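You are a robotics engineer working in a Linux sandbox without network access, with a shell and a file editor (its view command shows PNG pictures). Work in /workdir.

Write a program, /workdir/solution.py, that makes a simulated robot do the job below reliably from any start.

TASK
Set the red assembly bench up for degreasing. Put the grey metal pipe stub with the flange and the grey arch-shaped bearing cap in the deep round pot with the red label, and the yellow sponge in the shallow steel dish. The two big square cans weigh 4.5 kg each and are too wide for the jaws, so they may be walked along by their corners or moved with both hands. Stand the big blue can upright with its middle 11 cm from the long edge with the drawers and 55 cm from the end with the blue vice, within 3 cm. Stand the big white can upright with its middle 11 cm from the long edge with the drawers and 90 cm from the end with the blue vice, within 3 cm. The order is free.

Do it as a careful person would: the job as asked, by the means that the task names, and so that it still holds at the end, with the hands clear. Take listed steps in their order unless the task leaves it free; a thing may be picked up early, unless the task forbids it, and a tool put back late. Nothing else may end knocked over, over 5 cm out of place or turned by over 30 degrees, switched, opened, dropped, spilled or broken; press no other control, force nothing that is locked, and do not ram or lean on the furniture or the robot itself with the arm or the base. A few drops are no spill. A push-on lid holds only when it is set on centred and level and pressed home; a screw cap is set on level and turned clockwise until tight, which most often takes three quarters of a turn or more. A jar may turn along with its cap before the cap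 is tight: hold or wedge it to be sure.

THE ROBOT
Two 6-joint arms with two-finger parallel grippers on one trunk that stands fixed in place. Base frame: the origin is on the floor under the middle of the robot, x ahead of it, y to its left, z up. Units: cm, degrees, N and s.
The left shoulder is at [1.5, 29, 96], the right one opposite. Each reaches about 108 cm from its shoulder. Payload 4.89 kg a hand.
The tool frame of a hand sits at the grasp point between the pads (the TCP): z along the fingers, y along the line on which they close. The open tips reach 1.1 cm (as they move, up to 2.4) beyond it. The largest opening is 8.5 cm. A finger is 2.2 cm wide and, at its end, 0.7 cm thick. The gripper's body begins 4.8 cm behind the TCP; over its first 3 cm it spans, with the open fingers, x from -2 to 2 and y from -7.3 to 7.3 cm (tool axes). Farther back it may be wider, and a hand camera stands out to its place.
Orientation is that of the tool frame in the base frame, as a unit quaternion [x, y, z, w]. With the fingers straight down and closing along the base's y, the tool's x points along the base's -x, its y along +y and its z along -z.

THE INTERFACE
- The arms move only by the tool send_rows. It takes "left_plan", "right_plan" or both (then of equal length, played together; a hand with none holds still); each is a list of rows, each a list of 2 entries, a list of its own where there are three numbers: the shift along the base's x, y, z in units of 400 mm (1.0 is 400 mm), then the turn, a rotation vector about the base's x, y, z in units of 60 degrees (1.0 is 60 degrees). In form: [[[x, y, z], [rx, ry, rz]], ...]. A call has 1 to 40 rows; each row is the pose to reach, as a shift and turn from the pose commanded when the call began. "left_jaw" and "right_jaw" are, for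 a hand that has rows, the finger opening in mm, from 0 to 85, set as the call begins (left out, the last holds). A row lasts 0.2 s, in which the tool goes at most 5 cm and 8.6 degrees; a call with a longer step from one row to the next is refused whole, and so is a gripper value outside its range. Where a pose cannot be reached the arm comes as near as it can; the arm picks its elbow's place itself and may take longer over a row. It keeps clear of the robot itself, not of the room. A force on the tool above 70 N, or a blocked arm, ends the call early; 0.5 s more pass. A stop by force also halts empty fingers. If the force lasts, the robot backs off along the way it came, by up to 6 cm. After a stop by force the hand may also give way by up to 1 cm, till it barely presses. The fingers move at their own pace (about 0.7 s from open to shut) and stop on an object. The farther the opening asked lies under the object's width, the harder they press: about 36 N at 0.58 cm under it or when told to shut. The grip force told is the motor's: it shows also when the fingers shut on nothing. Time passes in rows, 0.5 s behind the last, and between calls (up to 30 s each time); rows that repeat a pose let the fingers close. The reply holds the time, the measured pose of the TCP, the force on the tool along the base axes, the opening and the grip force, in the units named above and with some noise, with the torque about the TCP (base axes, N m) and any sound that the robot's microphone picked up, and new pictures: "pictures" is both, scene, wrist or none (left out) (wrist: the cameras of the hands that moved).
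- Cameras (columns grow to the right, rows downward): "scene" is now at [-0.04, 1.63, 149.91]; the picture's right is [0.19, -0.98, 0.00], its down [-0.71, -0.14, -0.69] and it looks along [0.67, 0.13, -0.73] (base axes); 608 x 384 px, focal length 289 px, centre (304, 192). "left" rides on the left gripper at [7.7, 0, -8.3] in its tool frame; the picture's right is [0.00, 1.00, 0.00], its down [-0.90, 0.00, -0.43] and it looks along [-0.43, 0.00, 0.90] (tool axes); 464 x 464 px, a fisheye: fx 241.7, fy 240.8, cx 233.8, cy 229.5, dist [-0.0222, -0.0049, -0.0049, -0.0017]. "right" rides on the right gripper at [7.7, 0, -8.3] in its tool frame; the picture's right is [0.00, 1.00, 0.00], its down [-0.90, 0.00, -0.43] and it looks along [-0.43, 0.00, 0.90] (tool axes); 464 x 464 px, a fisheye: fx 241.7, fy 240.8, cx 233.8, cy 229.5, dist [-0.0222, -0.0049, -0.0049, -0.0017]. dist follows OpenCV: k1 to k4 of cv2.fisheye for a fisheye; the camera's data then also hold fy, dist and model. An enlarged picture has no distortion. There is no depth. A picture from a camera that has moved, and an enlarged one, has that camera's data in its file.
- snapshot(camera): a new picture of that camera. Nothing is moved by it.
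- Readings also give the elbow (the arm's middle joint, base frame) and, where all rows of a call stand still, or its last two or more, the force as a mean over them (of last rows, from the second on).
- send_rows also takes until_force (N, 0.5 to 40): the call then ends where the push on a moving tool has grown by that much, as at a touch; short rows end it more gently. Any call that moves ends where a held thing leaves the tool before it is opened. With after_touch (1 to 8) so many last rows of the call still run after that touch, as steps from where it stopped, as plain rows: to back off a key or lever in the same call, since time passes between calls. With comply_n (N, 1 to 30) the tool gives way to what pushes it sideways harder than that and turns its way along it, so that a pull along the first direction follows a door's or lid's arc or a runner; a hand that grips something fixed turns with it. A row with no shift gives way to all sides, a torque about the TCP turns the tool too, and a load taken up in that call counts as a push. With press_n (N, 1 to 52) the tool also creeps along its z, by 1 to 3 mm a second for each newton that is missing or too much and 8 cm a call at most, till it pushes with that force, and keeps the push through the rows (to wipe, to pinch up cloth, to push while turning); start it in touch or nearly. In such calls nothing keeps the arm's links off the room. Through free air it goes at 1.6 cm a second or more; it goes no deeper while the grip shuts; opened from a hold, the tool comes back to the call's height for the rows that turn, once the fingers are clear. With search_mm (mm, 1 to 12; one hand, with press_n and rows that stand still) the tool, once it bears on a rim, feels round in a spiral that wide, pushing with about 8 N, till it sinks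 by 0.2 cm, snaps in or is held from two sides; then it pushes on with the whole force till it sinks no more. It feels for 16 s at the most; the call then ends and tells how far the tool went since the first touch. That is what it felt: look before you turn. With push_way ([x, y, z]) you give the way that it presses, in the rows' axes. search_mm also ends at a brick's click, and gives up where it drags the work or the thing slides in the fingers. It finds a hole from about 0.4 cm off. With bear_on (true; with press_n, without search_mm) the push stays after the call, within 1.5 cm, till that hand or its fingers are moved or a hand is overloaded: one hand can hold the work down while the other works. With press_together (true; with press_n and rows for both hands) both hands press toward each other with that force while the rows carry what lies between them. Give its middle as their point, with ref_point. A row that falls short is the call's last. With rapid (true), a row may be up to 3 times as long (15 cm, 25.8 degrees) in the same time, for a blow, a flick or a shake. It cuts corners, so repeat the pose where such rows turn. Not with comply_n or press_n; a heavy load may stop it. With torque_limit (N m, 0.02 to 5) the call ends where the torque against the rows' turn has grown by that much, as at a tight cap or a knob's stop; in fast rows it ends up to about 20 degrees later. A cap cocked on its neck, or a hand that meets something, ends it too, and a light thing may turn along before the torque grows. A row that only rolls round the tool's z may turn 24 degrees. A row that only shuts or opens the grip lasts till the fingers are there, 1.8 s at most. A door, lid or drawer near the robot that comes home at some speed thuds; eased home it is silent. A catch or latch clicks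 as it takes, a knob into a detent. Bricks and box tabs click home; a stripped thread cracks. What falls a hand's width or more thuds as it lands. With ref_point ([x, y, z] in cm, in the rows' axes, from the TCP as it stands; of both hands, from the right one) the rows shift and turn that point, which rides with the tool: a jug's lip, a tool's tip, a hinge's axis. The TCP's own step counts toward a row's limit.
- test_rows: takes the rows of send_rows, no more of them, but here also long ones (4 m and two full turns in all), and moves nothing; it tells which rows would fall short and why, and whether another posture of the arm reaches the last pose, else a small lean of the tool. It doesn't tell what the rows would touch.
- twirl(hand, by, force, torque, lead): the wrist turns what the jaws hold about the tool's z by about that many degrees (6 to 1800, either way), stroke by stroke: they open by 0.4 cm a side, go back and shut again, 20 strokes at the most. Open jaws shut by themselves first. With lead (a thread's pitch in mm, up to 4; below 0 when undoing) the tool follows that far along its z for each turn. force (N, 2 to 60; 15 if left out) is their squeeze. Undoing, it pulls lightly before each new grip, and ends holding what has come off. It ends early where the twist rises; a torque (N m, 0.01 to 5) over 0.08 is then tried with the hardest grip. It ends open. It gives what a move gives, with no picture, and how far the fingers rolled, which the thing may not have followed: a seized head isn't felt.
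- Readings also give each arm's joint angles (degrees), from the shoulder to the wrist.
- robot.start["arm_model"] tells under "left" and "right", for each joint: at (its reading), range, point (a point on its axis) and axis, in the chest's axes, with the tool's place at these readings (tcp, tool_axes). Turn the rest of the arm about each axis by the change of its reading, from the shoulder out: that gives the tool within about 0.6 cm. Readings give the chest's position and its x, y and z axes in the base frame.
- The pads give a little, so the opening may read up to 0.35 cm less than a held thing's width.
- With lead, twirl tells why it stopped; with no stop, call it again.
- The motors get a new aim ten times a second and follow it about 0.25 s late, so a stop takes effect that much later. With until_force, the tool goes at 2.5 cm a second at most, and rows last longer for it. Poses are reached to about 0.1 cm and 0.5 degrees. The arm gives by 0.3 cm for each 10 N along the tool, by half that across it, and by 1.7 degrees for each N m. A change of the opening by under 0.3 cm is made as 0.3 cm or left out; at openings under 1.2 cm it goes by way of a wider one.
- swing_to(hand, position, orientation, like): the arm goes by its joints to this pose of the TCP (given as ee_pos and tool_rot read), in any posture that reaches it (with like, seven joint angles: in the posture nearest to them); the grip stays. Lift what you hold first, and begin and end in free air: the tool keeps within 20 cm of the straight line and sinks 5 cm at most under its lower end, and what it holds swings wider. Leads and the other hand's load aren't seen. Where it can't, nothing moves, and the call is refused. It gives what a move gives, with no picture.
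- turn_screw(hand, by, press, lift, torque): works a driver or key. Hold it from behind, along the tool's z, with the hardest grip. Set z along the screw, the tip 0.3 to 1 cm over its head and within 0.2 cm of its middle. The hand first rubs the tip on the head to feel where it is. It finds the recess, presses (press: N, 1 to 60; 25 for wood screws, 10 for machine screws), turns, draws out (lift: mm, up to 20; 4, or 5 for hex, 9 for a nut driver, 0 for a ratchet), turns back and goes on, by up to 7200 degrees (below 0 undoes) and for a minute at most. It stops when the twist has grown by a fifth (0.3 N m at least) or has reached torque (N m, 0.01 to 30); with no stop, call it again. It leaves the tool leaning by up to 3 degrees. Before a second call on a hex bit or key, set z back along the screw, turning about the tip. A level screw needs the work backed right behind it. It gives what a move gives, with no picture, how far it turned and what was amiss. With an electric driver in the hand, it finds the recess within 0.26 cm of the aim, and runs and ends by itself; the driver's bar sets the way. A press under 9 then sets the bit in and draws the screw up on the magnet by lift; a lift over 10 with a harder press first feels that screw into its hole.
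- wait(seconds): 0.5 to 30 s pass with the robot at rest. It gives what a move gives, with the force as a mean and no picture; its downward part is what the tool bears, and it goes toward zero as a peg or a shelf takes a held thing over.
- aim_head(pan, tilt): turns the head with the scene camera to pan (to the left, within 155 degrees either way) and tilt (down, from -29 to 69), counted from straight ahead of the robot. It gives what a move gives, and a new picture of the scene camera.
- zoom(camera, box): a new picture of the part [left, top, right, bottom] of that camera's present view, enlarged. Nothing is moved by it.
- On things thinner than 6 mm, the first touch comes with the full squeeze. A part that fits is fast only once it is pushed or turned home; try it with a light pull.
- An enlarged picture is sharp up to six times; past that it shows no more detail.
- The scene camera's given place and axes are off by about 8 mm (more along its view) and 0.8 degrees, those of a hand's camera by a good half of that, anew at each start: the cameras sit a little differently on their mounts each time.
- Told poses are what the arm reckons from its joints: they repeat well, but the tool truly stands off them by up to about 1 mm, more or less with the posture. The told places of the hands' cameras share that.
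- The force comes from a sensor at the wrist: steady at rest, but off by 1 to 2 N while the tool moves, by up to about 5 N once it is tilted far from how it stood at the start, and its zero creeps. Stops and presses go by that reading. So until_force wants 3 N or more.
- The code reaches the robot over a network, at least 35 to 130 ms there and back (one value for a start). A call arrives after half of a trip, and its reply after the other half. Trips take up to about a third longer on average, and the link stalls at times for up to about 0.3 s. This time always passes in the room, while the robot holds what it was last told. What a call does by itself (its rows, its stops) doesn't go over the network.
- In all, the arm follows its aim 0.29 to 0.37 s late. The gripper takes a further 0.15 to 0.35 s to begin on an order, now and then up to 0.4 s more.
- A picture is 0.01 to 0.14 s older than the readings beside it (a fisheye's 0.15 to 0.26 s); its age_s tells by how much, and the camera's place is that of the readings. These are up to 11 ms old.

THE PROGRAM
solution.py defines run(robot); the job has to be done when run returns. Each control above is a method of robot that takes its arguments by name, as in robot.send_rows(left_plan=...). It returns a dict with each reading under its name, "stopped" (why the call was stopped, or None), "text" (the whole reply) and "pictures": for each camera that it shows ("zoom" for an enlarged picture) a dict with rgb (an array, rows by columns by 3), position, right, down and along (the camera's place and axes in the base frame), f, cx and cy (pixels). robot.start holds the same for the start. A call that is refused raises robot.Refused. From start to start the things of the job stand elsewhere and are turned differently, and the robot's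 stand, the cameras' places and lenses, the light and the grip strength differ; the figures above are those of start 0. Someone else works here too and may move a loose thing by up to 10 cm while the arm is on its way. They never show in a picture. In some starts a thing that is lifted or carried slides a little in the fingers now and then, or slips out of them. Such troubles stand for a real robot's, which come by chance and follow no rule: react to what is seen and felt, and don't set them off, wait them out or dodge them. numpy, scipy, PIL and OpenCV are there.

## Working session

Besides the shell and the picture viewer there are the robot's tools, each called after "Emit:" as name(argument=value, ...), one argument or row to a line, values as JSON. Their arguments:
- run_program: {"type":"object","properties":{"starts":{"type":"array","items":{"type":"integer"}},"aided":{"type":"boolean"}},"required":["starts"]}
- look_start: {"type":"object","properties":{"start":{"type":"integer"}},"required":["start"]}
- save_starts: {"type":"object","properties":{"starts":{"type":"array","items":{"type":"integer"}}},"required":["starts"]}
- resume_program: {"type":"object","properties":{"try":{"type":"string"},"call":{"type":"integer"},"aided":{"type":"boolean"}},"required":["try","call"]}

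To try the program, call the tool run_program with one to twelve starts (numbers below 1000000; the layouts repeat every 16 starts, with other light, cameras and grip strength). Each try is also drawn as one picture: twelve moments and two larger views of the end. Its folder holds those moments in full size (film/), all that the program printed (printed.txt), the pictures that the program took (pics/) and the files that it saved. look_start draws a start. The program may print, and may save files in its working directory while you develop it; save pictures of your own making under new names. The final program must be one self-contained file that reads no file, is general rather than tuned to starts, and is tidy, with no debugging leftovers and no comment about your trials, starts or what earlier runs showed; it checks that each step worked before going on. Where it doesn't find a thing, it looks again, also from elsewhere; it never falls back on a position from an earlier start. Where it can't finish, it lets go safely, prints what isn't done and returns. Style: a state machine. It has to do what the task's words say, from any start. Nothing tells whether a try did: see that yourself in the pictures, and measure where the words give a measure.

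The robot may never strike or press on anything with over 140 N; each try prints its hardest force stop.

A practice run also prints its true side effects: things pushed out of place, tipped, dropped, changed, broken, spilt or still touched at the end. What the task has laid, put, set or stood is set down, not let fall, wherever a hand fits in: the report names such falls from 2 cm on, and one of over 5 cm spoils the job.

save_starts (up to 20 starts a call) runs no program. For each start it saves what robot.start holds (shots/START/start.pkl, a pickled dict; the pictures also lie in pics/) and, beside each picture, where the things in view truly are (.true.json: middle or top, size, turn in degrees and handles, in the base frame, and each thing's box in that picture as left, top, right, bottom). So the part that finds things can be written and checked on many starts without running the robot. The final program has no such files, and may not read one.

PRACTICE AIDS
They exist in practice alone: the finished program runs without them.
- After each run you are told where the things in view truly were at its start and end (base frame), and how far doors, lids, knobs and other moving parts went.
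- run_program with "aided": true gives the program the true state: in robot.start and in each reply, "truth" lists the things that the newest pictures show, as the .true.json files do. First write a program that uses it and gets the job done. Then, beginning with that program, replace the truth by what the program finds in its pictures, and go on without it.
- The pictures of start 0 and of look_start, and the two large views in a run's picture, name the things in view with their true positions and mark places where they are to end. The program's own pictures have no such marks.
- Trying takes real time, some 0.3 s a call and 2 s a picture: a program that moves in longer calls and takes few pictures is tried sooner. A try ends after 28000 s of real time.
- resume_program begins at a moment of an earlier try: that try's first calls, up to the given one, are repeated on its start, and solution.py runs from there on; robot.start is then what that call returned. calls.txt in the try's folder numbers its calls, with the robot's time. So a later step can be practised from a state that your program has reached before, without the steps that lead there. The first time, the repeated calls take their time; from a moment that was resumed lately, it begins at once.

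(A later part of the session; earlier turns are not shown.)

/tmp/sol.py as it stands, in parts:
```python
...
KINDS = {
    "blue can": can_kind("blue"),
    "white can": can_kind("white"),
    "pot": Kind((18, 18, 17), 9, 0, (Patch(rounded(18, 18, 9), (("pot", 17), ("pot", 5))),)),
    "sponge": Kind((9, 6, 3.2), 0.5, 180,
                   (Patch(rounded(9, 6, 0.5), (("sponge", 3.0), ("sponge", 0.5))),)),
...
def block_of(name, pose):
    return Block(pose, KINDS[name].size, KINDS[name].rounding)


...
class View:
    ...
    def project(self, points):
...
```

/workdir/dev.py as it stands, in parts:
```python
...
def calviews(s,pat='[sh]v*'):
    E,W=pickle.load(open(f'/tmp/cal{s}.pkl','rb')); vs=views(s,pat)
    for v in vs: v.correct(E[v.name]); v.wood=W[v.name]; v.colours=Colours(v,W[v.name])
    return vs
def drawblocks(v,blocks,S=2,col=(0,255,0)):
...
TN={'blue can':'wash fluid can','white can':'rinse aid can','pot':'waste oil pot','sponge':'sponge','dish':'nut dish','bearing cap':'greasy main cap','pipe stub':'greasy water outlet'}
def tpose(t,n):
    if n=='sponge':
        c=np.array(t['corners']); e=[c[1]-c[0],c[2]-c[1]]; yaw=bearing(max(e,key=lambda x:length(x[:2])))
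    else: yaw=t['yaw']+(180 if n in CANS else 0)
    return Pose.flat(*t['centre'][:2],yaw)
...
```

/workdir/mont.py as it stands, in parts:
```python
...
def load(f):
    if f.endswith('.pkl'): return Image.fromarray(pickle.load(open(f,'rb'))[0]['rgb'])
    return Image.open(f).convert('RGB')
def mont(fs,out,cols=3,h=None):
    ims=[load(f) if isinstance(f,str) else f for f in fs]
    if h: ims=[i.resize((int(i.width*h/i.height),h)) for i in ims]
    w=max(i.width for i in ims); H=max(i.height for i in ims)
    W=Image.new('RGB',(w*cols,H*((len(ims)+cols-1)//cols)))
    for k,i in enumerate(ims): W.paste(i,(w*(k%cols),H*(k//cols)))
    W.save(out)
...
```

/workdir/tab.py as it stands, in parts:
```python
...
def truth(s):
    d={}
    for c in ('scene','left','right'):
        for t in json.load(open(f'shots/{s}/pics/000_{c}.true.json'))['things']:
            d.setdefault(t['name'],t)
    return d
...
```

```bash
cd /workdir && cat src/f_find.py dev.py t1.py t4.py tab.py benchgt.py lib0.py
```

```text
# ---------------------------------------------------------------- finding the things

def evidence(views, masks, colours, frame, xs, ys):
    """For each cell of a grid: 1 where the colours fill its column, -1 where not, 0 if unseen."""
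    total, weights = np.zeros((2, len(xs), len(ys)), np.float32)
    for view, mask in zip(views, masks):
        filled, shown = 1.0, 1.0
        for colour, height in colours:
            places = lattice(frame, xs, ys, height)
            filled = np.minimum(filled, view.sample(getattr(view.colours, colour), places))
            shown = shown * view.sample(mask, places)
        sight = view.pose.p - places
        far = np.linalg.norm(sight, axis=2)
        weight = shown * (sight[..., 2].clip(0) / far) ** 6 * (45 / far) ** 2
        total += weight * (2 * filled - 1)
        weights += weight
    return total / (weights + 0.002)


def stencil(outline, yaw, res, half):
    """Weights that reward a filled outline and an empty band round it; a perfect match is 1."""
    fine = 3
    inside = np.zeros((fine * (2 * half + 1),) * 2, np.uint8)
    corners = (outline @ spin(yaw)[:2, :2].T / res + half + 0.5) * fine - 0.5
    cv2.fillPoly(inside, [np.round(corners[:, ::-1] * 16).astype(np.int32)], 1, shift=4)
    band = 1.1 * fine / res
    outer = (inside == 0) & (cv2.distanceTransform(1 - inside, cv2.DIST_L2, 3) <= band)
    inner = inside * np.where(cv2.distanceTransform(inside, cv2.DIST_L2, 3) <= band, 1.0, 0.15)
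    weights = (inner / inner.sum() - outer / outer.sum()) / 2
    return cv2.resize(weights.astype(np.float32), (2 * half + 1,) * 2,
                      interpolation=cv2.INTER_AREA) * fine ** 2


def best_match(kind, views, masks, frame, window, yaws, res):
    """The score and pose of a kind's best match with its middle in a window of a frame."""
    half = int((np.hypot(*kind.size[:2]) / 2 + 1.5) / res)
    xs, ys = (np.arange(low - half * res, high + (half + 0.5) * res, res) for low, high in window)
    maps = [evidence(views, masks, patch.colours, frame, xs, ys) for patch in kind.patches]
    best = (-1.0, None)
    for yaw in yaws:
        fit = sum(patch.weight * cv2.matchTemplate(image, stencil(patch.outline, yaw, res, half),
                                                   cv2.TM_CCORR)
                  for patch, image in zip(kind.patches, maps))
        i, j = np.unravel_index(fit.argmax(), fit.shape)
        if fit[i, j] > best[0]:
            best = (float(fit[i, j]), frame @ Pose.flat(xs[i + half], ys[j + half], yaw, 0))
    return best


def hiding_masks(views, bench, blocks, floor):
    """For each view, the pixels that none of the blocks covers (nor the floor, if asked)."""
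    masks = []
    for view in views:
        mask = view.unhidden.copy()
        for block in blocks:
            view.blot_block(mask, block)
        if floor:
            on_top = np.zeros_like(mask)
            corners = [(0.3, -0.3), (0.3, -170), (60, -170), (60, -0.3), (0.3, -0.3)]
            rim = np.vstack([np.linspace((*a, 0), (*b, 0), 40) for a, b in zip(corners, corners[1:])])
            cv2.fillPoly(on_top, [view.project(bench.place(rim)).astype(np.int32)], 1)
            mask &= on_top
        masks.append(mask)
    return masks


def locate(name, views, bench, known, near=None, within=13.0):
    """Search the bench, or a square round a place, for a thing; gives a score and a pose."""
    kind, order = KINDS[name], list(KINDS)
    small = kind.size[2] < 10
    blocks = [block_of(other, pose) for other, pose in known.items()
              if name not in CANS and order.index(other) < order.index(name)]
    masks = hiding_masks(views, bench, blocks + small * fitting_blocks(bench, FITTINGS), small)
    window = np.array([(1.0, 38.0), (-128.0, -3.0)])
    if near is not None:
        middle = bench.local(near)[:2, None]
        window = np.clip(middle + [-within, within], window[:, :1], window[:, 1:])
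    _, pose = best_match(kind, views, masks, bench, window, range(0, kind.period or 1, 9), 0.5)
    yaws = np.arange(-9, 9.1, 1.5) if kind.period else [0]
    return best_match(kind, views, masks, pose, [(-1.2, 1.2)] * 2, yaws, 0.12)


def clutter(views, bench, known):
    """Low keep-out blocks round whatever else lies on the bench."""
    res = 0.5
    blocks = [block_of(name, pose) for name, pose in known.items()] + fitting_blocks(bench, FITTINGS)
    xs, ys = np.arange(1, 39, res), np.arange(-130, -1, res)
    masks = hiding_masks(views, bench, blocks, True)
    there = evidence(views, masks, (("grey", 0.8),), bench, xs, ys) > 0
    there = cv2.morphologyEx(there.astype(np.uint8), cv2.MORPH_CLOSE, np.ones((3, 3)))
    there = cv2.morphologyEx(there, cv2.MORPH_OPEN, np.ones((5, 5)))
    found = []
    for contour in cv2.findContours(there, cv2.RETR_EXTERNAL, cv2.CHAIN_APPROX_NONE)[0]:
        if cv2.contourArea(contour) * res ** 2 > 8:
            (j, i), (a, b), yaw = cv2.minAreaRect(contour)
            size = (b * res + 1, a * res + 1, 1.8)
            found.append(Block(bench @ Pose.flat(xs[0] + i * res, ys[0] + j * res, -yaw, 0),
                               size, min(size[:2]) / 3))
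    return found
import sys,glob,os,pickle,json,importlib
src=''.join(open(f).read() for f in sorted(glob.glob('/workdir/src/*.py')))
open('/tmp/sol.py','w').write(src); sys.path.insert(0,'/tmp')
from sol import *
from benchgt import gt
from tab import truth
from PIL import Image
from mont import mont
np.set_printoptions(precision=2,suppress=True,linewidth=160)
RUNS={int(d.split('start')[1])%16:d for d in glob.glob('/workdir/runs/00[89]_start*')}
def body(r):
    out=[]
    for h in HANDS:
        P=Posture(h,[Pose(np.array(r[h+'_ee_pos']),Rotation.from_quat(r[h+'_tool_rot']).as_matrix())])
        out+=[P.arm_balls()[0],P.carried(hand_balls(r[h+'_gripper_width']))[0]]
    return np.vstack(out)
def loadview(f):
    p,t,r=pickle.load(open(f,'rb'))
    h=min(HANDS,key=lambda h:length(np.array(r[h+'_ee_pos'])-p['position']))
    v=View(h,p,body(r)); v.file=os.path.basename(f)[:-4]; return v
def views(s,pat='sv*'): return [loadview(f) for f in sorted(glob.glob(RUNS[s]+'/'+pat+'.pkl'))]
def startviews(s):
    st=pickle.load(open(f'/workdir/shots/{s}/start.pkl','rb'))
    return [View(k,p,body(st)) for k,p in st['pictures'].items()]
def grid(B,x0,x1,y0,y1,z,res):
    X,Y=np.meshgrid(np.arange(x1,x0,-res),np.arange(y1,y0,-res),indexing='ij')
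    return B.place(np.stack([X,Y,np.full_like(X,z)],-1))
def tint(vs):
    W={}
    for n in set(v.name for v in vs):
        W[n]=wood_colour([v for v in vs if v.name==n])
    for v in vs: v.colours=Colours(v,W[v.name])
    return W
def berr(s,B): G=Pose.flat(*gt(s)); return np.r_[G.local(B.p)[:2],wrap(B.yaw-G.yaw)]
def calviews(s,pat='[sh]v*'):
    E,W=pickle.load(open(f'/tmp/cal{s}.pkl','rb')); vs=views(s,pat)
    for v in vs: v.correct(E[v.name]); v.wood=W[v.name]; v.colours=Colours(v,W[v.name])
    return vs
def drawblocks(v,blocks,S=2,col=(0,255,0)):
    im=cv2.resize(v.rgb,None,fx=S,fy=S,interpolation=cv2.INTER_CUBIC); im=(255*(im/255)**0.7).astype(np.uint8)
    def line(a,b):
        P=np.linspace(a,b,10)
        if (v.pose.local(P)[:,2]>3).all(): cv2.polylines(im,[((v.project(P)+.5)*S-.5).astype(np.int32)],False,col,1)
    for b in blocks:
        lo,hi=b.outline(0),b.outline(b.size[2])
        for k in range(24):
            line(lo[k],lo[k-1]); line(hi[k],hi[k-1])
            if k%6==3: line(lo[k],hi[k])
    return Image.fromarray(im)
TN={'blue can':'wash fluid can','white can':'rinse aid can','pot':'waste oil pot','sponge':'sponge','dish':'nut dish','bearing cap':'greasy main cap','pipe stub':'greasy water outlet'}
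def tpose(t,n):
    if n=='sponge':
        c=np.array(t['corners']); e=[c[1]-c[0],c[2]-c[1]]; yaw=bearing(max(e,key=lambda x:length(x[:2])))
    else: yaw=t['yaw']+(180 if n in CANS else 0)
    return Pose.flat(*t['centre'][:2],yaw)
def perr(n,P,G): return '%4.1f %4.1f %3.0f'%(*(P.p-G.p)[:2],wrap(P.yaw-G.yaw,KINDS[n].period) if KINDS[n].period else 0)
from dev import *
import time
for s in range(16):
    sv=startviews(s); W0=tint(sv); B=rough_bench(sv)
    vs=views(s); W=tint(vs); t=time.time()
    B1,ok1=exact_bench(vs,B)
    n=sum(len(grain_matches(a,b,B1)) for a,b in itertools.combinations(vs,2))
    E=mounting_errors(vs,B1)
    for v in vs: v.correct(E[v.name])
    B2,ok=exact_bench(vs,B1)
    print(s,berr(s,B),berr(s,B1),berr(s,B2),ok,n,E['left'],E['right'],'%.1f'%(time.time()-t), (W0['right']-W['right']))
    pickle.dump((E,W),open(f'/tmp/cal{s}.pkl','wb'))
from dev import *
import time
for s in range(16):
    sv=startviews(s); tint(sv); R=berr(s,rough_bench(sv))
    B=Pose.flat(*gt(s)); T=truth(s); vs=calviews(s,'sv*'); known={}; out=[]; o2=[]; t=time.time()
    for n in KINDS:
        sc,P=locate(n,vs,B,known); G=tpose(T[TN[n]],n); known[n]=P; out.append('%.2f %s'%(sc,perr(n,P,G)))
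    t=time.time()-t; cl=clutter(vs,B,known)
    for n,k in zip(KINDS,'blue white pot sponge dish cap stub'.split()):
        hv=calviews(s,'hv_'+k)
        sc,P=locate(n,hv,B,known,known[n].p); o2.append('%.2f %s'%(sc,perr(n,P,tpose(T[TN[n]],n))))
    print('%2d'%s,'|'.join(out),R[1].round(),[tuple(np.r_[B.local(b.pose.p)[:2],b.size[:2]].round().astype(int).tolist()) for b in cl]); print('  ','|'.join(o2),'%.1f'%t)
import json,pickle,sys
import numpy as np
def truth(s):
    d={}
    for c in ('scene','left','right'):
        for t in json.load(open(f'shots/{s}/pics/000_{c}.true.json'))['things']:
            d.setdefault(t['name'],t)
    return d
if __name__=='__main__':
  for s in map(int,sys.argv[1:]):
    st=pickle.load(open(f'shots/{s}/start.pkl','rb'))
    print('---',s,st['left_ee_pos'],st['right_ee_pos'],st['head pan, tilt'],st['chest position'],st['pictures']['scene']['f'],st['pictures']['scene']['position'])
    for n,t in sorted(truth(s).items()):
        print('   ',n,t.get('centre',t.get('top')),t.get('size'),t.get('yaw'),t.get('tilt'),t.get('corners',''))
import numpy as np
from tab import truth
# corner (front edge / vice end) and heading of the bench's depth axis, for checking only
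def gt(s):
    s%=16
    t=truth(s).get('assembly bench top')
    known={12:(27,75,0),14:(47,25,0),5:(52,70,0),9:(52,65,0),11:(52,70,0)}
    if t is None: return known[s]
    a=np.radians(t['yaw']+90); d=np.array([np.cos(a),np.sin(a)]); l=np.array([-d[1],d[0]])
    c=np.array(t['top'][:2])-35*d+100*l
    return c[0],c[1],t['yaw']+90
def tob(s,p):
    x,y,a=gt(s); a=np.radians(a); d=np.array([np.cos(a),np.sin(a)]); l=np.array([-d[1],d[0]])
    q=np.array(p[:2])-[x,y]
    return q@d,-q@l
if __name__=='__main__':
    for s in range(16):
        T=truth(s)
        print(s,np.round(gt(s),1),' | '.join('%s %4.1f %5.1f'%(k,*tob(s,T[n]['centre'])) for k,n in [('cap','greasy main cap'),('stub','greasy water outlet'),('pot','waste oil pot'),('blue','wash fluid can'),('white','rinse aid can'),('sp','sponge'),('dish','nut dish')]))
import numpy as np, cv2, pickle, time
from scipy.spatial.transform import Rotation as Rot
def rz(a): return Rot.from_euler('z',a,degrees=True).as_matrix()
def rv(v): return Rot.from_rotvec(np.asarray(v,float),degrees=True).as_matrix()
DOWN=np.diag([-1.,1,-1])
def tool(yaw=0,pitch=0):
    return rz(yaw)@rv([0,-pitch,0])@DOWN
class Rig:
    def __init__(s,robot):
        s.r=robot; s.last=robot.start; s.n=0; s.cmd={}
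        for h in('left','right'): s.cmd[h]=s.pose(h)
    def pose(s,h): return np.array(s.last[h+'_ee_pos']),Rot.from_quat(s.last[h+'_tool_rot']).as_matrix()
    def path(s,h,poses,step=4.5,turn=8.0,sync=True,**kw):
        if sync: s.cmd[h]=s.pose(h)
        p,R=s.cmd[h]; seq=[]
        for P,Q in poses:
            P=np.array(P,float); w=Rot.from_matrix(Q@R.T).as_rotvec(degrees=True)
            n=int(max(1,np.ceil(np.linalg.norm(P-p)/step),np.ceil(np.linalg.norm(w)/turn)))
            seq+=[(p+(P-p)*k/n,rv(w*k/n)@R) for k in range(1,n+1)]
            p,R=P,Q
        jaw=kw.pop('jaw',None)
        if jaw is not None: kw[h+'_jaw']=jaw
        while seq:
            p0,R0=s.cmd[h]; k=0
            while k<min(40,len(seq)) and Rot.from_matrix(seq[k][1]@R0.T).magnitude()<2.9: k+=1
            part,seq=seq[:k],seq[k:]
            rows=[[((P-p0)/40).tolist(),(Rot.from_matrix(Q@R0.T).as_rotvec(degrees=True)/60).tolist()] for P,Q in part]
            s.last=s.r.send_rows(**{h+'_plan':rows},**kw); s.cmd[h]=part[-1]
            if s.last['stopped']:
                print('STOP',s.last['stopped']); break
        return s.last
    def go(s,h,p,R=None,**kw):
        return s.path(h,[(p,s.pose(h)[1] if R is None else R)],**kw)
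    def jaw(s,h,w,**kw):
        s.last=s.r.send_rows(**{h+'_plan':[[[0,0,0],[0,0,0]]]*2,h+'_jaw':w},**kw); return s.last
    def snap(s,cam,name,box=None):
        r=s.r.snapshot(camera=cam) if box is None else s.r.zoom(camera=cam,box=box)
        p=r['pictures'][cam if box is None else 'zoom']
        pickle.dump((p,r.get('truth'),{k:v for k,v in s.last.items() if k not in('pictures','text')}),open(name+'.pkl','wb'))
        return p
    def show(s,h,tag=''):
        L=s.last; print(tag,L['time'],L[h+'_ee_pos'],'F',L[h+'_contact_force'],'T',L[h+'_wrist_torque'],'w',L[h+'_gripper_width'],L[h+'_grasp_force'],L['stopped'])
```

```bash
cd /workdir && cat exp.py && cat solution.py | tail -80 && cat runs/007_start0/printed.txt | head -120 && ls runs/008_start0 runs/008_start0/pics | head -60
```

```text
GT={0: (47.0, 75.0, 0.0), 1: (52.0, 75.0, 0.0), 2: (52.0, 75.0, 0.0), 3: (57.0, 70.0, 0.0), 4: (82.76, 9.16, -45.0), 5: (52.0, 70.0, 0.0), 6: (89.76, 9.16, -45.0), 7: (52.0, 65.0, 0.0), 8: (57.0, 75.0, 0.0), 9: (52.0, 60.0, 0.0), 10: (52.0, 70.0, 0.0), 11: (52.0, 65.0, 0.0), 12: (27.0, 75.0, 0.0), 13: (47.0, 65.0, 0.0), 14: (47.0, 25.0, 0.0), 15: (57.0, 95.0, 0.0)}
POT=[71,78.1,78.5,86.9,83.4,82.4,82.3,75.9,83.2,83,81.4,66.5,58.2,77.4,75.1,87.5]
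def run(robot):
    g=Rig(robot); T={t['name']:t for t in robot.start['truth']}
    s=int(np.argmin(np.abs(np.array(POT)-T['waste oil pot']['centre'][0])))
    B=Pose.flat(*GT[s]); print('layout',s)
    park={h:Pose(np.array([22,52*SIDE[h],135.]),pointing(45*SIDE[h])) for h in HANDS}
    for h in HANDS: g.go(h,park[h].p,park[h].R)
    g.snap('scene','head0')
    c=B.place([20,-62,0]); pan=bearing(c); tilt=np.degrees(np.arctan2(62,np.hypot(*c[:2])))
    for k,d in enumerate((22,-22)):
        g.last=robot.aim_head(pan=pan+d,tilt=min(tilt+4,65))
        pickle.dump((g.last['pictures']['scene'],g.last['truth'],None),open(f'head{k+1}.pkl','wb'))
    for h in HANDS:
        n=0; todo=[]
        for v,dy in ((18,35),(46,-35),(74,35),(102,-35),(60,90*-SIDE[h])):
            c=B.place([8,-v,0])
            if length(c-ARM_BASE[h])>75: continue
            for pitch in (0,10,20):
                R=pointing(B.yaw+dy,pitch); P=Pose(c+[0,0,46]-R@[7.7,0,-8.3],R)
                if Posture(h,[P]).reachable(): todo.append(('sv%s%d'%(h,v),P)); break
        for nm,key in (('cap','greasy main cap'),('stub','greasy water outlet'),('pot','waste oil pot'),('blue','wash fluid can'),('white','rinse aid can'),('sponge','sponge'),('dish','nut dish')):
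            if key not in T: continue
            c=np.array(T[key]['centre'][:2]+[88.])
            if min(HANDS,key=lambda a:length(c-ARM_BASE[a]))!=h: continue
            for pitch,back in ((0,0),(0,5),(10,5),(20,5),(25,10)):
                R=pointing(B.yaw,pitch); P=Pose(c+[0,0,32 if nm in('blue','white') else 28]-B.R[:,0]*back,R)
                if Posture(h,[P]).reachable(): todo.append(('hv_'+nm,P)); break
        for nm,P in todo:
            g.go(h,P.p,P.R,step=4.9,turn=8.5); g.snap(h,nm)
        g.go(h,park[h].p,park[h].R)
    def __init__(self, hand, poses):
        self.p = np.array([pose.p for pose in poses])
        self.R = np.array([pose.R for pose in poses])
        side, base, z = SIDE[hand], ARM_BASE[hand], self.R[:, :, 2]
        wrist = self.p - HAND_LENGTH * z
        rel = wrist - base
        radius = np.hypot(rel[:, 0], rel[:, 1])
        heading = np.arctan2(rel[:, 1], rel[:, 0]) + side * np.arcsin(
            np.minimum(1, WRIST_OFFSET / radius))
        out = np.stack([np.cos(heading), np.sin(heading), 0 * heading], 1)
        across = np.cross(UP, out)
        link = np.cross(z, across)
        upright = np.linalg.norm(link, axis=1)
        link /= upright[:, None] + 1e-9
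        knuckle = wrist - WRIST_LINK * link
        r, h = ((knuckle - base) * out).sum(1), (knuckle - base)[:, 2]
        span = np.hypot(r, h)
        lift = np.arctan2(h, r) + np.arccos(np.clip(
            (span ** 2 + UPPER_ARM ** 2 - FOREARM ** 2) / (2 * span * UPPER_ARM), -1, 1))
        elbow = base + UPPER_ARM * (np.cos(lift)[:, None] * out + np.sin(lift)[:, None] * UP)
        x = self.R[:, :, 0]
        self.roll = np.degrees(np.arctan2((np.cross(link, x) * z).sum(1), -(link * x).sum(1)))
        self.slack = UPPER_ARM + FOREARM - span
        self.fits = ((self.slack > 1.0) & (span > 22) & (r > 2) & (radius > WRIST_OFFSET + 8)
                     & (upright > 0.4) & (np.abs(self.roll) < MOST_ROLL))
        inward = -side * WRIST_OFFSET * across
        self.links = [(base + inward, elbow + inward, 6.0, 7), (elbow + inward, elbow, 6.5, 3),
                      (elbow, knuckle - inward, 4.5, 9),
                      (knuckle - 1.2 * inward, knuckle + 0.2 * inward, 4.6, 5),
                      (knuckle, wrist + 2.5 * link, 4.4, 4), (wrist - 2.5 * z, wrist + 4 * z, 4.4, 3)]

    def reachable(self):
        """Whether the arm can run through all the poses without passing a joint's end."""
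        return bool(self.fits.all() and (np.abs(np.diff(self.roll)) < 90).all())

    def arm_balls(self):
        """Balls (x, y, z, radius) that fill the links, for each pose."""
        balls = []
        for a, b, radius, count in self.links:
            for t in np.linspace(0, 1, count):
                centre = a + (b - a) * t
                balls.append(np.column_stack([centre, np.full(len(centre), radius)]))
        return np.stack(balls, 1)

    def carried(self, balls):
        """Balls given in the tool frame, placed at each pose."""
        centres = np.einsum("nij,kj->nki", self.R, balls[:, :3]) + self.p[:, None]
        radii = np.broadcast_to(balls[:, 3:], centres.shape[:2] + (1,))
        return np.concatenate([centres, radii], 2)
GT={0: (47.0, 75.0, 0.0), 1: (52.0, 75.0, 0.0), 2: (52.0, 75.0, 0.0), 3: (57.0, 70.0, 0.0), 4: (82.76, 9.16, -45.0), 5: (52.0, 70.0, 0.0), 6: (89.76, 9.16, -45.0), 7: (52.0, 65.0, 0.0), 8: (57.0, 75.0, 0.0), 9: (52.0, 60.0, 0.0), 10: (52.0, 70.0, 0.0), 11: (52.0, 65.0, 0.0), 12: (27.0, 75.0, 0.0), 13: (47.0, 65.0, 0.0), 14: (47.0, 25.0, 0.0), 15: (57.0, 95.0, 0.0)}
POT=[71,78.1,78.5,86.9,83.4,82.4,82.3,75.9,83.2,83,81.4,66.5,58.2,77.4,75.1,87.5]
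def run(robot):
    g=Rig(robot); T={t['name']:t for t in robot.start['truth']}
    s=int(np.argmin(np.abs(np.array(POT)-T['waste oil pot']['centre'][0])))
    B=Pose.flat(*GT[s]); print('layout',s)
    park={h:Pose(np.array([22,52*SIDE[h],135.]),pointing(45*SIDE[h])) for h in HANDS}
    for h in HANDS: g.go(h,park[h].p,park[h].R)
    g.snap('scene','head0')
    c=B.place([20,-62,0]); pan=bearing(c); tilt=np.degrees(np.arctan2(62,np.hypot(*c[:2])))
    for k,d in enumerate((22,-22)):
        g.last=robot.aim_head(pan=pan+d,tilt=min(tilt+4,65))
        pickle.dump((g.last['pictures']['scene'],g.last['truth'],None),open(f'head{k+1}.pkl','wb'))
    for h in HANDS:
        n=0; todo=[]
        for v,dy in ((18,35),(46,-35),(74,35),(102,-35),(60,90*-SIDE[h])):
            c=B.place([8,-v,0])
            if length(c-ARM_BASE[h])>75: continue
            for pitch in (0,10,20):
                R=pointing(B.yaw+dy,pitch); P=Pose(c+[0,0,46]-R@[7.7,0,-8.3],R)
                if Posture(h,[P]).reachable(): todo.append(('sv%s%d'%(h,v),P)); break
        for nm,key in (('cap','greasy main cap'),('stub','greasy water outlet'),('pot','waste oil pot'),('blue','wash fluid can'),('white','rinse aid can'),('sponge','sponge'),('dish','nut dish')):
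            if key not in T: continue
            c=np.array(T[key]['centre'][:2]+[88.])
            if min(HANDS,key=lambda a:length(c-ARM_BASE[a]))!=h: continue
            for pitch,back in ((0,0),(0,5),(10,5),(20,5),(25,10)):
                R=pointing(B.yaw,pitch); P=Pose(c+[0,0,32 if nm in('blue','white') else 28]-B.R[:,0]*back,R)
                if Posture(h,[P]).reachable(): todo.append(('hv_'+nm,P)); break
        for nm,P in todo:
            g.go(h,P.p,P.R,step=4.9,turn=8.5); g.snap(h,nm)
        g.go(h,park[h].p,park[h].R)
STOP stopped in row 16 (right hand): the force on the tool changed by as much as was asked; the commanded pose now lies on the row's line, as far along as the tool got
cam extent 9.64 [0.4, -0.3, -0.5] [0.03, 0.06, 0.02]
cam z101 extent 4.07 [0.2, -0.5, 0.8] [0.08, 0.02, 0.01]
cam z102.5 extent 3.98 [-0.1, -0.2, 0.0] [0.03, -0.03, 0.04]
STOP stopped in row 13 (right hand): the force on the tool changed by as much as was asked; the commanded pose now lies on the row's line, as far along as the tool got
back extent 5.25 [-0.5, -1.0, 0.1] [0.13, -0.1, 0.02]
STOP stopped in row 14 (right hand): the force on the tool changed by as much as was asked; the commanded pose now lies on the row's line, as far along as the tool got
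back98 extent 5.26 [0.4, -0.6, 0.6] [0.09, 0.06, 0.02]
STOP stopped in row 18 (right hand): the force on the tool changed by as much as was asked; the commanded pose now lies on the row's line, as far along as the tool got
side0 extent 6.11 [-0.3, -0.5, 0.7] [0.08, -0.06, 0.02]
STOP stopped in row 17 (right hand): the force on the tool changed by as much as was asked; the commanded pose now lies on the row's line, as far along as the tool got
side35 extent 6.6 [-0.6, -0.2, 1.0] [0.02, -0.09, 0.01]
STOP stopped in row 16 (right hand): the force on the tool changed by as much as was asked; the commanded pose now lies on the row's line, as far along as the tool got
side50 extent 6.74 [0.0, -0.2, 1.7] [0.02, -0.01, 0.01]
STOP stopped in row 13 (right hand): the force on the tool changed by as much as was asked; the commanded pose now lies on the row's line, as far along as the tool got
side85 extent 7.36 [-0.1, -1.6, 0.8] [0.16, -0.01, 0.03]
STOP stopped in row 13 (right hand): the force on the tool changed by as much as was asked; the commanded pose now lies on the row's line, as far along as the tool got
tip0 112.9 [55.01, -25.96, 90.45] F [-0.4, 0.3, 1.6] T [-0.04, -0.06, 0.04] w 0.0 22.4 None
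STOP stopped in row 13 (right hand): the force on the tool changed by as much as was asked; the commanded pose now lies on the row's line, as far along as the tool got
tip25 120.8 [54.96, -26.02, 90.46] F [-0.2, -0.2, 1.5] T [0.04, -0.05, 0.02] w 2.49 0.0 None
STOP stopped in row 14 (right hand): the force on the tool changed by as much as was asked; the commanded pose now lies on the row's line, as far along as the tool got
tip40 128.9 [54.99, -26.03, 90.31] F [-0.2, 0.2, 1.6] T [-0.02, -0.05, 0.01] w 4.01 0.1 None
STOP stopped in row 15 (right hand): the force on the tool changed by as much as was asked; the commanded pose now lies on the row's line, as far along as the tool got
tip60 137.3 [55.04, -26.0, 89.97] F [-0.6, -0.8, 1.0] T [0.12, -0.11, 0.03] w 6.0 0.0 None
STOP stopped in row 18 (right hand): the force on the tool changed by as much as was asked; the commanded pose now lies on the row's line, as far along as the tool got
tip85 146.2 [55.0, -25.99, 89.17] F [-0.6, 0.1, 1.6] T [0.0, -0.11, 0.01] w 8.47 0.2 None
{'name': 'rinse aid can', 'centre': [70.9, 1.5, 99.7], 'size': [17.0, 13.0, 23.5], 'yaw': -180.0, 'tilt': 0, 'foot_top_z': [88.0, 111.5]}
down 160.4 [66.6, 1.51, 111.24] F [0.5, -0.4, 1.2] T [0.04, 0.1, 0.04] w 7.09 0.1 None
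shut 163.6 [66.57, 1.51, 111.47] F [0.1, -1.2, 5.9] T [0.26, 0.19, -0.03] w 3.84 36.0 None
tilt 165.6 [67.62, 0.06, 111.94] F [-6.2, 4.4, -16.8] T [-0.53, -0.14, 0.29] w 3.88 35.9 None
     ([71.6, 0.5, 100.1], -179.0, 2, [88.0, 112.2])
  want [ 71.5   0.7 100.5] [ 67.83  -0.16 113.24]
turn 168.4 [66.86, -3.13, 111.9] F [-6.4, 1.5, -18.6] T [-0.8, -0.38, 0.06] w 3.88 35.9 None
     ([70.7, -1.8, 100.0], -165.0, 2, [88.0, 112.1])
flat 170.4 [65.74, -2.28, 111.53] F [8.3, -10.4, 6.5] T [0.03, -0.04, -0.41] w 3.88 35.4 None
     ([70.0, -1.3, 99.7], -166.0, 0, [88.0, 111.5])
  want [69.6 -0.8 88. ] 15
tilt 172.5 [66.18, -0.16, 111.92] F [-4.3, -6.0, -19.3] T [0.32, 0.07, -0.33] w 3.88 36.2 None
     ([70.3, 0.3, 100.1], -166.0, 3, [88.0, 112.2])
  want [ 70.    0.2 100.5] [6.6210e+01 6.0000e-02 1.1324e+02]
turn 175.3 [63.93, 5.83, 111.97] F [-5.4, -2.3, -18.7] T [0.96, -0.13, 0.0] w 3.91 36.0 None
     ([67.7, 4.5, 100.0], 165.0, 2, [88.0, 112.1])
flat 177.4 [62.59, 4.8, 111.59] F [10.4, 11.8, 7.2] T [-0.12, -0.06, 0.37] w 3.88 35.7 None
     ([66.8, 3.8, 99.7], 167.0, 0, [88.0, 111.5])
  want [66.5  3.4 88. ] -15
tilt 179.5 [62.87, 1.84, 112.29] F [0.7, 2.7, -29.7] T [-0.21, -0.01, 0.44] w 3.88 35.6 None
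     ([67.0, 1.7, 100.4], 166.0, 4, [88.0, 112.7])
  want [ 66.8   2.  100.7] [ 62.9    1.74 113.58]
turn 182.3 [61.13, -3.98, 113.35] F [-0.8, 0.9, -29.2] T [-0.7, -0.48, 0.17] w 3.88 35.4 None
     ([64.1, -2.2, 100.9], -165.0, 6, [88.0, 113.8])
flat 184.4 [59.2, -1.99, 111.96] F [-3.3, -6.0, -15.0] T [0.29, 0.03, 0.0] w 3.88 35.7 None
     ([63.4, -1.0, 99.7], -166.0, 0, [88.0, 111.5])
  want [63.4 -0.8 88. ] 15
tilt 186.4 [59.48, 0.64, 113.11] F [1.2, -5.4, -28.1] T [0.31, -0.01, -0.45] w 3.88 35.8 None
     ([63.3, 0.5, 100.7], -167.0, 5, [88.0, 113.3])
  want [ 63.5   0.6 100.6] [ 59.38   0.75 113.38]
turn 189.2 [57.58, 6.72, 113.47] F [-3.6, -3.2, -22.0] T [0.25, -0.08, -0.29] w 3.88 35.7 None
     ([60.6, 4.9, 100.8], 164.0, 6, [88.0, 113.6])
flat 191.3 [55.95, 4.9, 112.12] F [-3.9, 7.2, -9.1] T [-0.06, 0.24, 0.21] w 3.88 35.5 None
     ([60.1, 3.8, 99.8], 165.0, 0, [88.0, 111.5])
  want [60.3  3.4 88. ] -15
tilt 193.4 [56.01, 1.2, 113.31] F [-0.7, 5.9, -24.2] T [-0.23, -0.07, 0.53] w 3.88 35.8 None
     ([60.1, 1.9, 100.9], 166.0, 8, [88.0, 113.7])
  want [ 60.3   1.6 100.7] [ 56.06   1.04 113.49]
turn 196.2 [54.9, -1.68, 113.38] F [-2.9, 3.5, -22.4] T [-0.48, -0.11, 0.3] w 3.88 35.6 None
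     ([58.6, -0.1, 100.9], -179.0, 8, [88.0, 113.7])
flat 198.3 [53.93, 1.52, 112.17] F [-8.6, -3.8, -4.7] T [-0.57, 0.51, -0.25] w 3.88 35.5 None
     ([58.2, 1.5, 99.7], 180.0, 0, [88.0, 111.5])
  want [58.5  1.5 88. ] 0
end 202.4 [54.13, 1.47, 121.26] F [-0.2, 0.2, 0.7] T [-0.04, -0.01, 0.01] w 8.51 0.1 None
     ([58.2, 1.5, 99.7], 180.0, 0, [88.0, 111.5])
runs/008_start0:
calls.txt
film
film.png
head0.pkl
head1.pkl
head2.pkl
hv_blue.pkl
hv_cap.pkl
hv_dish.pkl
hv_pot.pkl
hv_sponge.pkl
hv_stub.pkl
hv_white.pkl
pics
printed.txt
solution.py
svleft18.pkl
svleft46.pkl
svleft60.pkl
svleft74.pkl
svright102.pkl
svright74.pkl

runs/008_start0/pics:
000_left.json
000_left.png
000_right.json
000_right.png
000_scene.json
000_scene.png
004_scene.json
004_scene.png
005_scene.json
005_scene.png
006_scene.json
006_scene.png
008_left.json
008_left.png
011_left.json
011_left.png
013_left.json
013_left.png
016_left.json
016_left.png
018_left.json
018_left.png
021_left.json
021_left.png
023_left.json
023_left.png
025_left.json
025_left.png
029_right.json
029_right.png
032_right.json
032_right.png
034_right.json
034_right.png
036_right.json
```

View /workdir/start0/pics/000_scene.png

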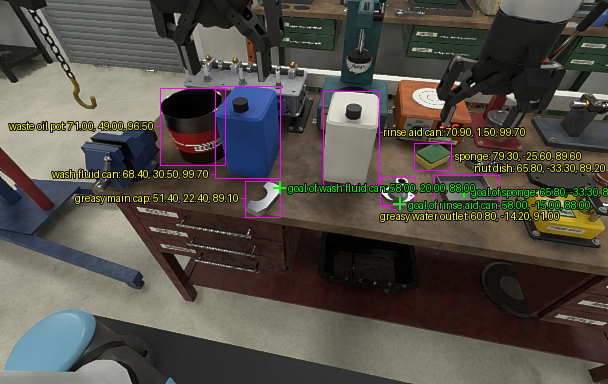

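```bash
cd /workdir && python3 benchgt.py && python3 tab.py 0 && nproc && free -g
```

```text
0 [47. 75.  0.] cap  4.4  52.6 | stub 13.8  89.2 | pot 24.0  26.0 | blue 21.4  44.5 | white 23.9  73.5 | sp 32.3 100.6 | dish 18.8 108.3
1 [52. 75.  0.] cap  3.2  60.8 | stub  4.0  78.6 | pot 26.1  25.6 | blue 26.2  52.6 | white 23.9  86.1 | sp 33.7 109.1 | dish  7.8 111.7
2 [52. 75.  0.] cap  7.7  48.2 | stub  6.2  64.5 | pot 26.5  25.3 | blue 26.2  67.0 | white 32.5  82.0 | sp 11.5  93.1 | dish 32.0 101.3
3 [57. 70.  0.] cap  4.6  44.2 | stub 11.1  71.8 | pot 29.9   7.5 | blue 22.0  58.0 | white 29.2  73.2 | sp 17.4 114.4 | dish  5.6 112.7
4 [ 82.8   9.2 -45. ] cap  4.9  52.7 | stub 12.7  84.7 | pot 28.2  27.3 | blue 21.1  61.3 | white 30.1  85.2 | sp 32.9 107.4 | dish 11.0 109.5
5 [52 70  0] cap 12.8  21.5 | stub 10.5  49.9 | pot 30.4  33.1 | blue 23.5  71.4 | white 24.6  91.3 | sp 19.8 107.6 | dish  6.6 109.9
6 [ 89.8   9.2 -45. ] cap  5.0  51.4 | stub  6.6  75.7 | pot 13.7  24.3 | blue 27.1  67.8 | white 31.1  82.8 | sp 33.9  98.6 | dish 13.1 108.2
7 [52. 65.  0.] cap  8.1  44.1 | stub  7.9  93.1 | pot 23.9  24.1 | blue 16.8  66.5 | white 24.7  83.5 | sp 20.9 117.5 | dish 11.0 106.5
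8 [57. 75.  0.] cap  4.1  47.0 | stub  5.4  88.7 | pot 26.2  33.3 | blue 21.5  62.2 | white 27.8  88.4 | sp 22.9 113.2 | dish  8.4 107.5
9 [52 65  0] cap  4.8  45.6 | stub  8.0  81.8 | pot 31.0  36.3 | blue 23.7  63.6 | white 21.9  96.3 | sp 20.9 111.7 | dish  4.6 113.6
10 [52. 70.  0.] cap  2.3  23.3 | stub  5.7  76.1 | pot 29.4  28.1 | blue 28.1  64.8 | white 29.9  80.0 | sp 33.9 104.0 | dish 19.5 111.1
11 [52 70  0] cap 14.1  58.7 | stub 10.1  81.5 | pot 14.5  30.1 | blue 29.3  66.5 | white 24.2  97.0 | sp 23.4 119.6 | dish  7.4 114.0
12 [27 75  0] cap  5.1  25.2 | stub 14.6  65.1 | pot 31.2  29.6 | blue 29.3  52.7 | white 19.6  86.0 | sp 31.8 103.0 | dish  8.2 109.6
13 [47. 65.  0.] cap  8.4  30.6 | stub 23.9  65.2 | pot 30.4  20.6 | blue 23.2  43.9 | white 19.9  81.2 | sp 26.3 100.4 | dish  7.2 110.5
14 [47 25  0] cap 17.6  50.8 | stub  6.2  97.0 | pot 28.1  33.2 | blue 14.8  64.3 | white 30.0  86.6 | sp 30.6 101.7 | dish 13.4 111.2
15 [57. 95.  0.] cap  8.6  30.2 | stub  2.7  83.5 | pot 30.5  39.6 | blue  8.2  67.2 | white 22.4  82.0 | sp 32.6 107.5 | dish  5.9 115.3
--- 0 [34.3, 18.12, 133.58] [44.07, -17.7, 124.19] [10.8, 46.6] [0.01, -0.01, 96.0] 289.0 [-4.0000e-02  1.6300e+00  1.4991e+02]
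    assembly bench top [82.0, -25.0, 88.0] [196.0, 66.0] -90.0 None 
    greasy main cap [51.4, 22.4, 89.1] [11.0, 5.2, 2.2] -18.0 0 
    greasy water outlet [60.8, -14.2, 91.0] [9.6, 6.8, 6.0] 91.0 0 
    nut dish [65.8, -33.3, 89.2] [14.0, 10.0, 2.5] 102.0 0 
    rinse aid can [70.9, 1.5, 99.7] [17.0, 13.0, 23.5] -180.0 0 
    sponge [79.3, -25.6, 89.6] None None None [[74.1, -24.3, 88.3], [80.1, -30.9, 88.3], [84.5, -26.9, 88.3], [78.5, -20.2, 89.7]]
    wash fluid can [68.4, 30.5, 99.7] [17.0, 13.0, 23.5] -180.0 0 
    waste oil pot [71.0, 49.0, 96.5] [18.0, 17.5, 17.0] -169.0 0 
2
               total        used        free      shared  buff/cache   available
Mem:               3           0           3           0           0           3
Swap:              0           0           0
```

```bash
cd /workdir && ls /tmp/cal*.pkl | wc -l; cat > t5.py <<'E'
from dev import *
fs=[]
for s in (0,9):
    T=truth(s)
    for k,n in (('dish','dish'),('pot','pot'),('stub','pipe stub'),('sponge','sponge')):
        v=calviews(s,'hv_'+k)[0]; P=tpose(T[TN[n]],n)
        c=v.project(P.p+[0,0,KINDS[n].size[2]/2]); r=110 if k=='pot' else 60
        im=drawblocks(v,[block_of(n,P)] if s==9 else [],S=4).crop(tuple(int(4*x) for x in (c[0]-r,c[1]-r,c[0]+r,c[1]+r)))
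        f=f'/tmp/c{s}{k}.png'; im.save(f); fs.append(f)
mont('/tmp/m.png',4,380,fs)
E
cat mont.py; python3 t5.py; python3 -c "
import pickle
st=pickle.load(open('shots/0/start.pkl','rb'))
for j in st['arm_model']['left']['joints'] if 'joints' in st['arm_model']['left'] else st['arm_model']['left']: print(j)
"
```

```text
16
import sys,pickle
from PIL import Image
def load(f):
    if f.endswith('.pkl'): return Image.fromarray(pickle.load(open(f,'rb'))[0]['rgb'])
    return Image.open(f).convert('RGB')
def mont(fs,out,cols=3,h=None):
    ims=[load(f) if isinstance(f,str) else f for f in fs]
    if h: ims=[i.resize((int(i.width*h/i.height),h)) for i in ims]
    w=max(i.width for i in ims); H=max(i.height for i in ims)
    W=Image.new('RGB',(w*cols,H*((len(ims)+cols-1)//cols)))
    for k,i in enumerate(ims): W.paste(i,(w*(k%cols),H*(k//cols)))
    W.save(out)
if __name__=='__main__':
    mont(sys.argv[4:],sys.argv[1],int(sys.argv[2]),int(sys.argv[3]) or None)
at
range
point
axis
slides
tcp
tool_axesTraceback (most recent call last):
  File "/workdir/t5.py", line 10, in <module>
    mont('/tmp/m.png',4,380,fs)
    ~~~~^^^^^^^^^^^^^^^^^^^^^^^
  File "/workdir/mont.py", line 7, in mont
    ims=[load(f) if isinstance(f,str) else f for f in fs]
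         ~~~~^^^
  File "/workdir/mont.py", line 5, in load
    return Image.open(f).convert('RGB')
           ~~~~~~~~~~^^^
    fp = builtins.open(filename, "rb")
IsADirectoryError: [Errno 21] Is a directory: '/'
```

View /tmp/m.png

```text
The path /tmp/m.png does not exist. Please provide a valid path.
```

```bash
cd /workdir && sed -i "s#mont('/tmp/m.png',4,380,fs)#mont(fs,'/tmp/m.png',4,380)#" t5.py && python3 t5.py; python3 -c "
import pickle
st=pickle.load(open('shots/0/start.pkl','rb'))
print(st['arm_model']['left']['range'],st['arm_model']['right']['range'],st['arm_model']['left']['at'])
print(st['text'][:1500])
"
```

```text
[[-170.0, 170.0], [-95.0, 112.0], [0.0, 0.0], [2.0, 164.0], [-66.0, 273.0], [-170.0, 170.0], [-175.0, 175.0]] [[-170.0, 170.0], [-95.0, 112.0], [0.0, 0.0], [2.0, 164.0], [-66.0, 273.0], [-170.0, 170.0], [-175.0, 175.0]] [18.98, -12.22, 0.0, 71.12, 58.84, 90.0, 19.0]
time: 0.0
left_ee_pos: [34.3, 18.12, 133.58]
left_tool_rot: [0.0, 1.0, 0.0, -0.001]
left_contact_force: [0.0, 0.0, 0.0]
left_wrist_torque: [0.0, 0.0, 0.0]
left_gripper_width: 8.51
left_grasp_force: 0.1
left_joint angles: [19.0, -12.2, 0.0, 71.1, 58.8, 90.0, 19.0]
left_elbow: [-2.71, 44.29, 137.5]
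right_ee_pos: [44.07, -17.7, 124.19]
right_tool_rot: [0.0, 1.0, 0.0, 0.002]
right_contact_force: [0.0, 0.0, 0.0]
right_wrist_torque: [0.0, 0.0, 0.0]
right_gripper_width: 8.51
right_grasp_force: 0.0
right_joint angles: [15.3, -6.5, 0.0, 81.5, 75.2, 90.0, 15.3]
right_elbow: [1.2, -42.6, 138.2]
chest position: [0.01, -0.01, 96.0]
chest axes: [[1.0, 0.0004, 0.0], [-0.0004, 1.0, 0.0], [0.0, 0.0, 1.0]]
head pan, tilt: [10.8, 46.6]
```

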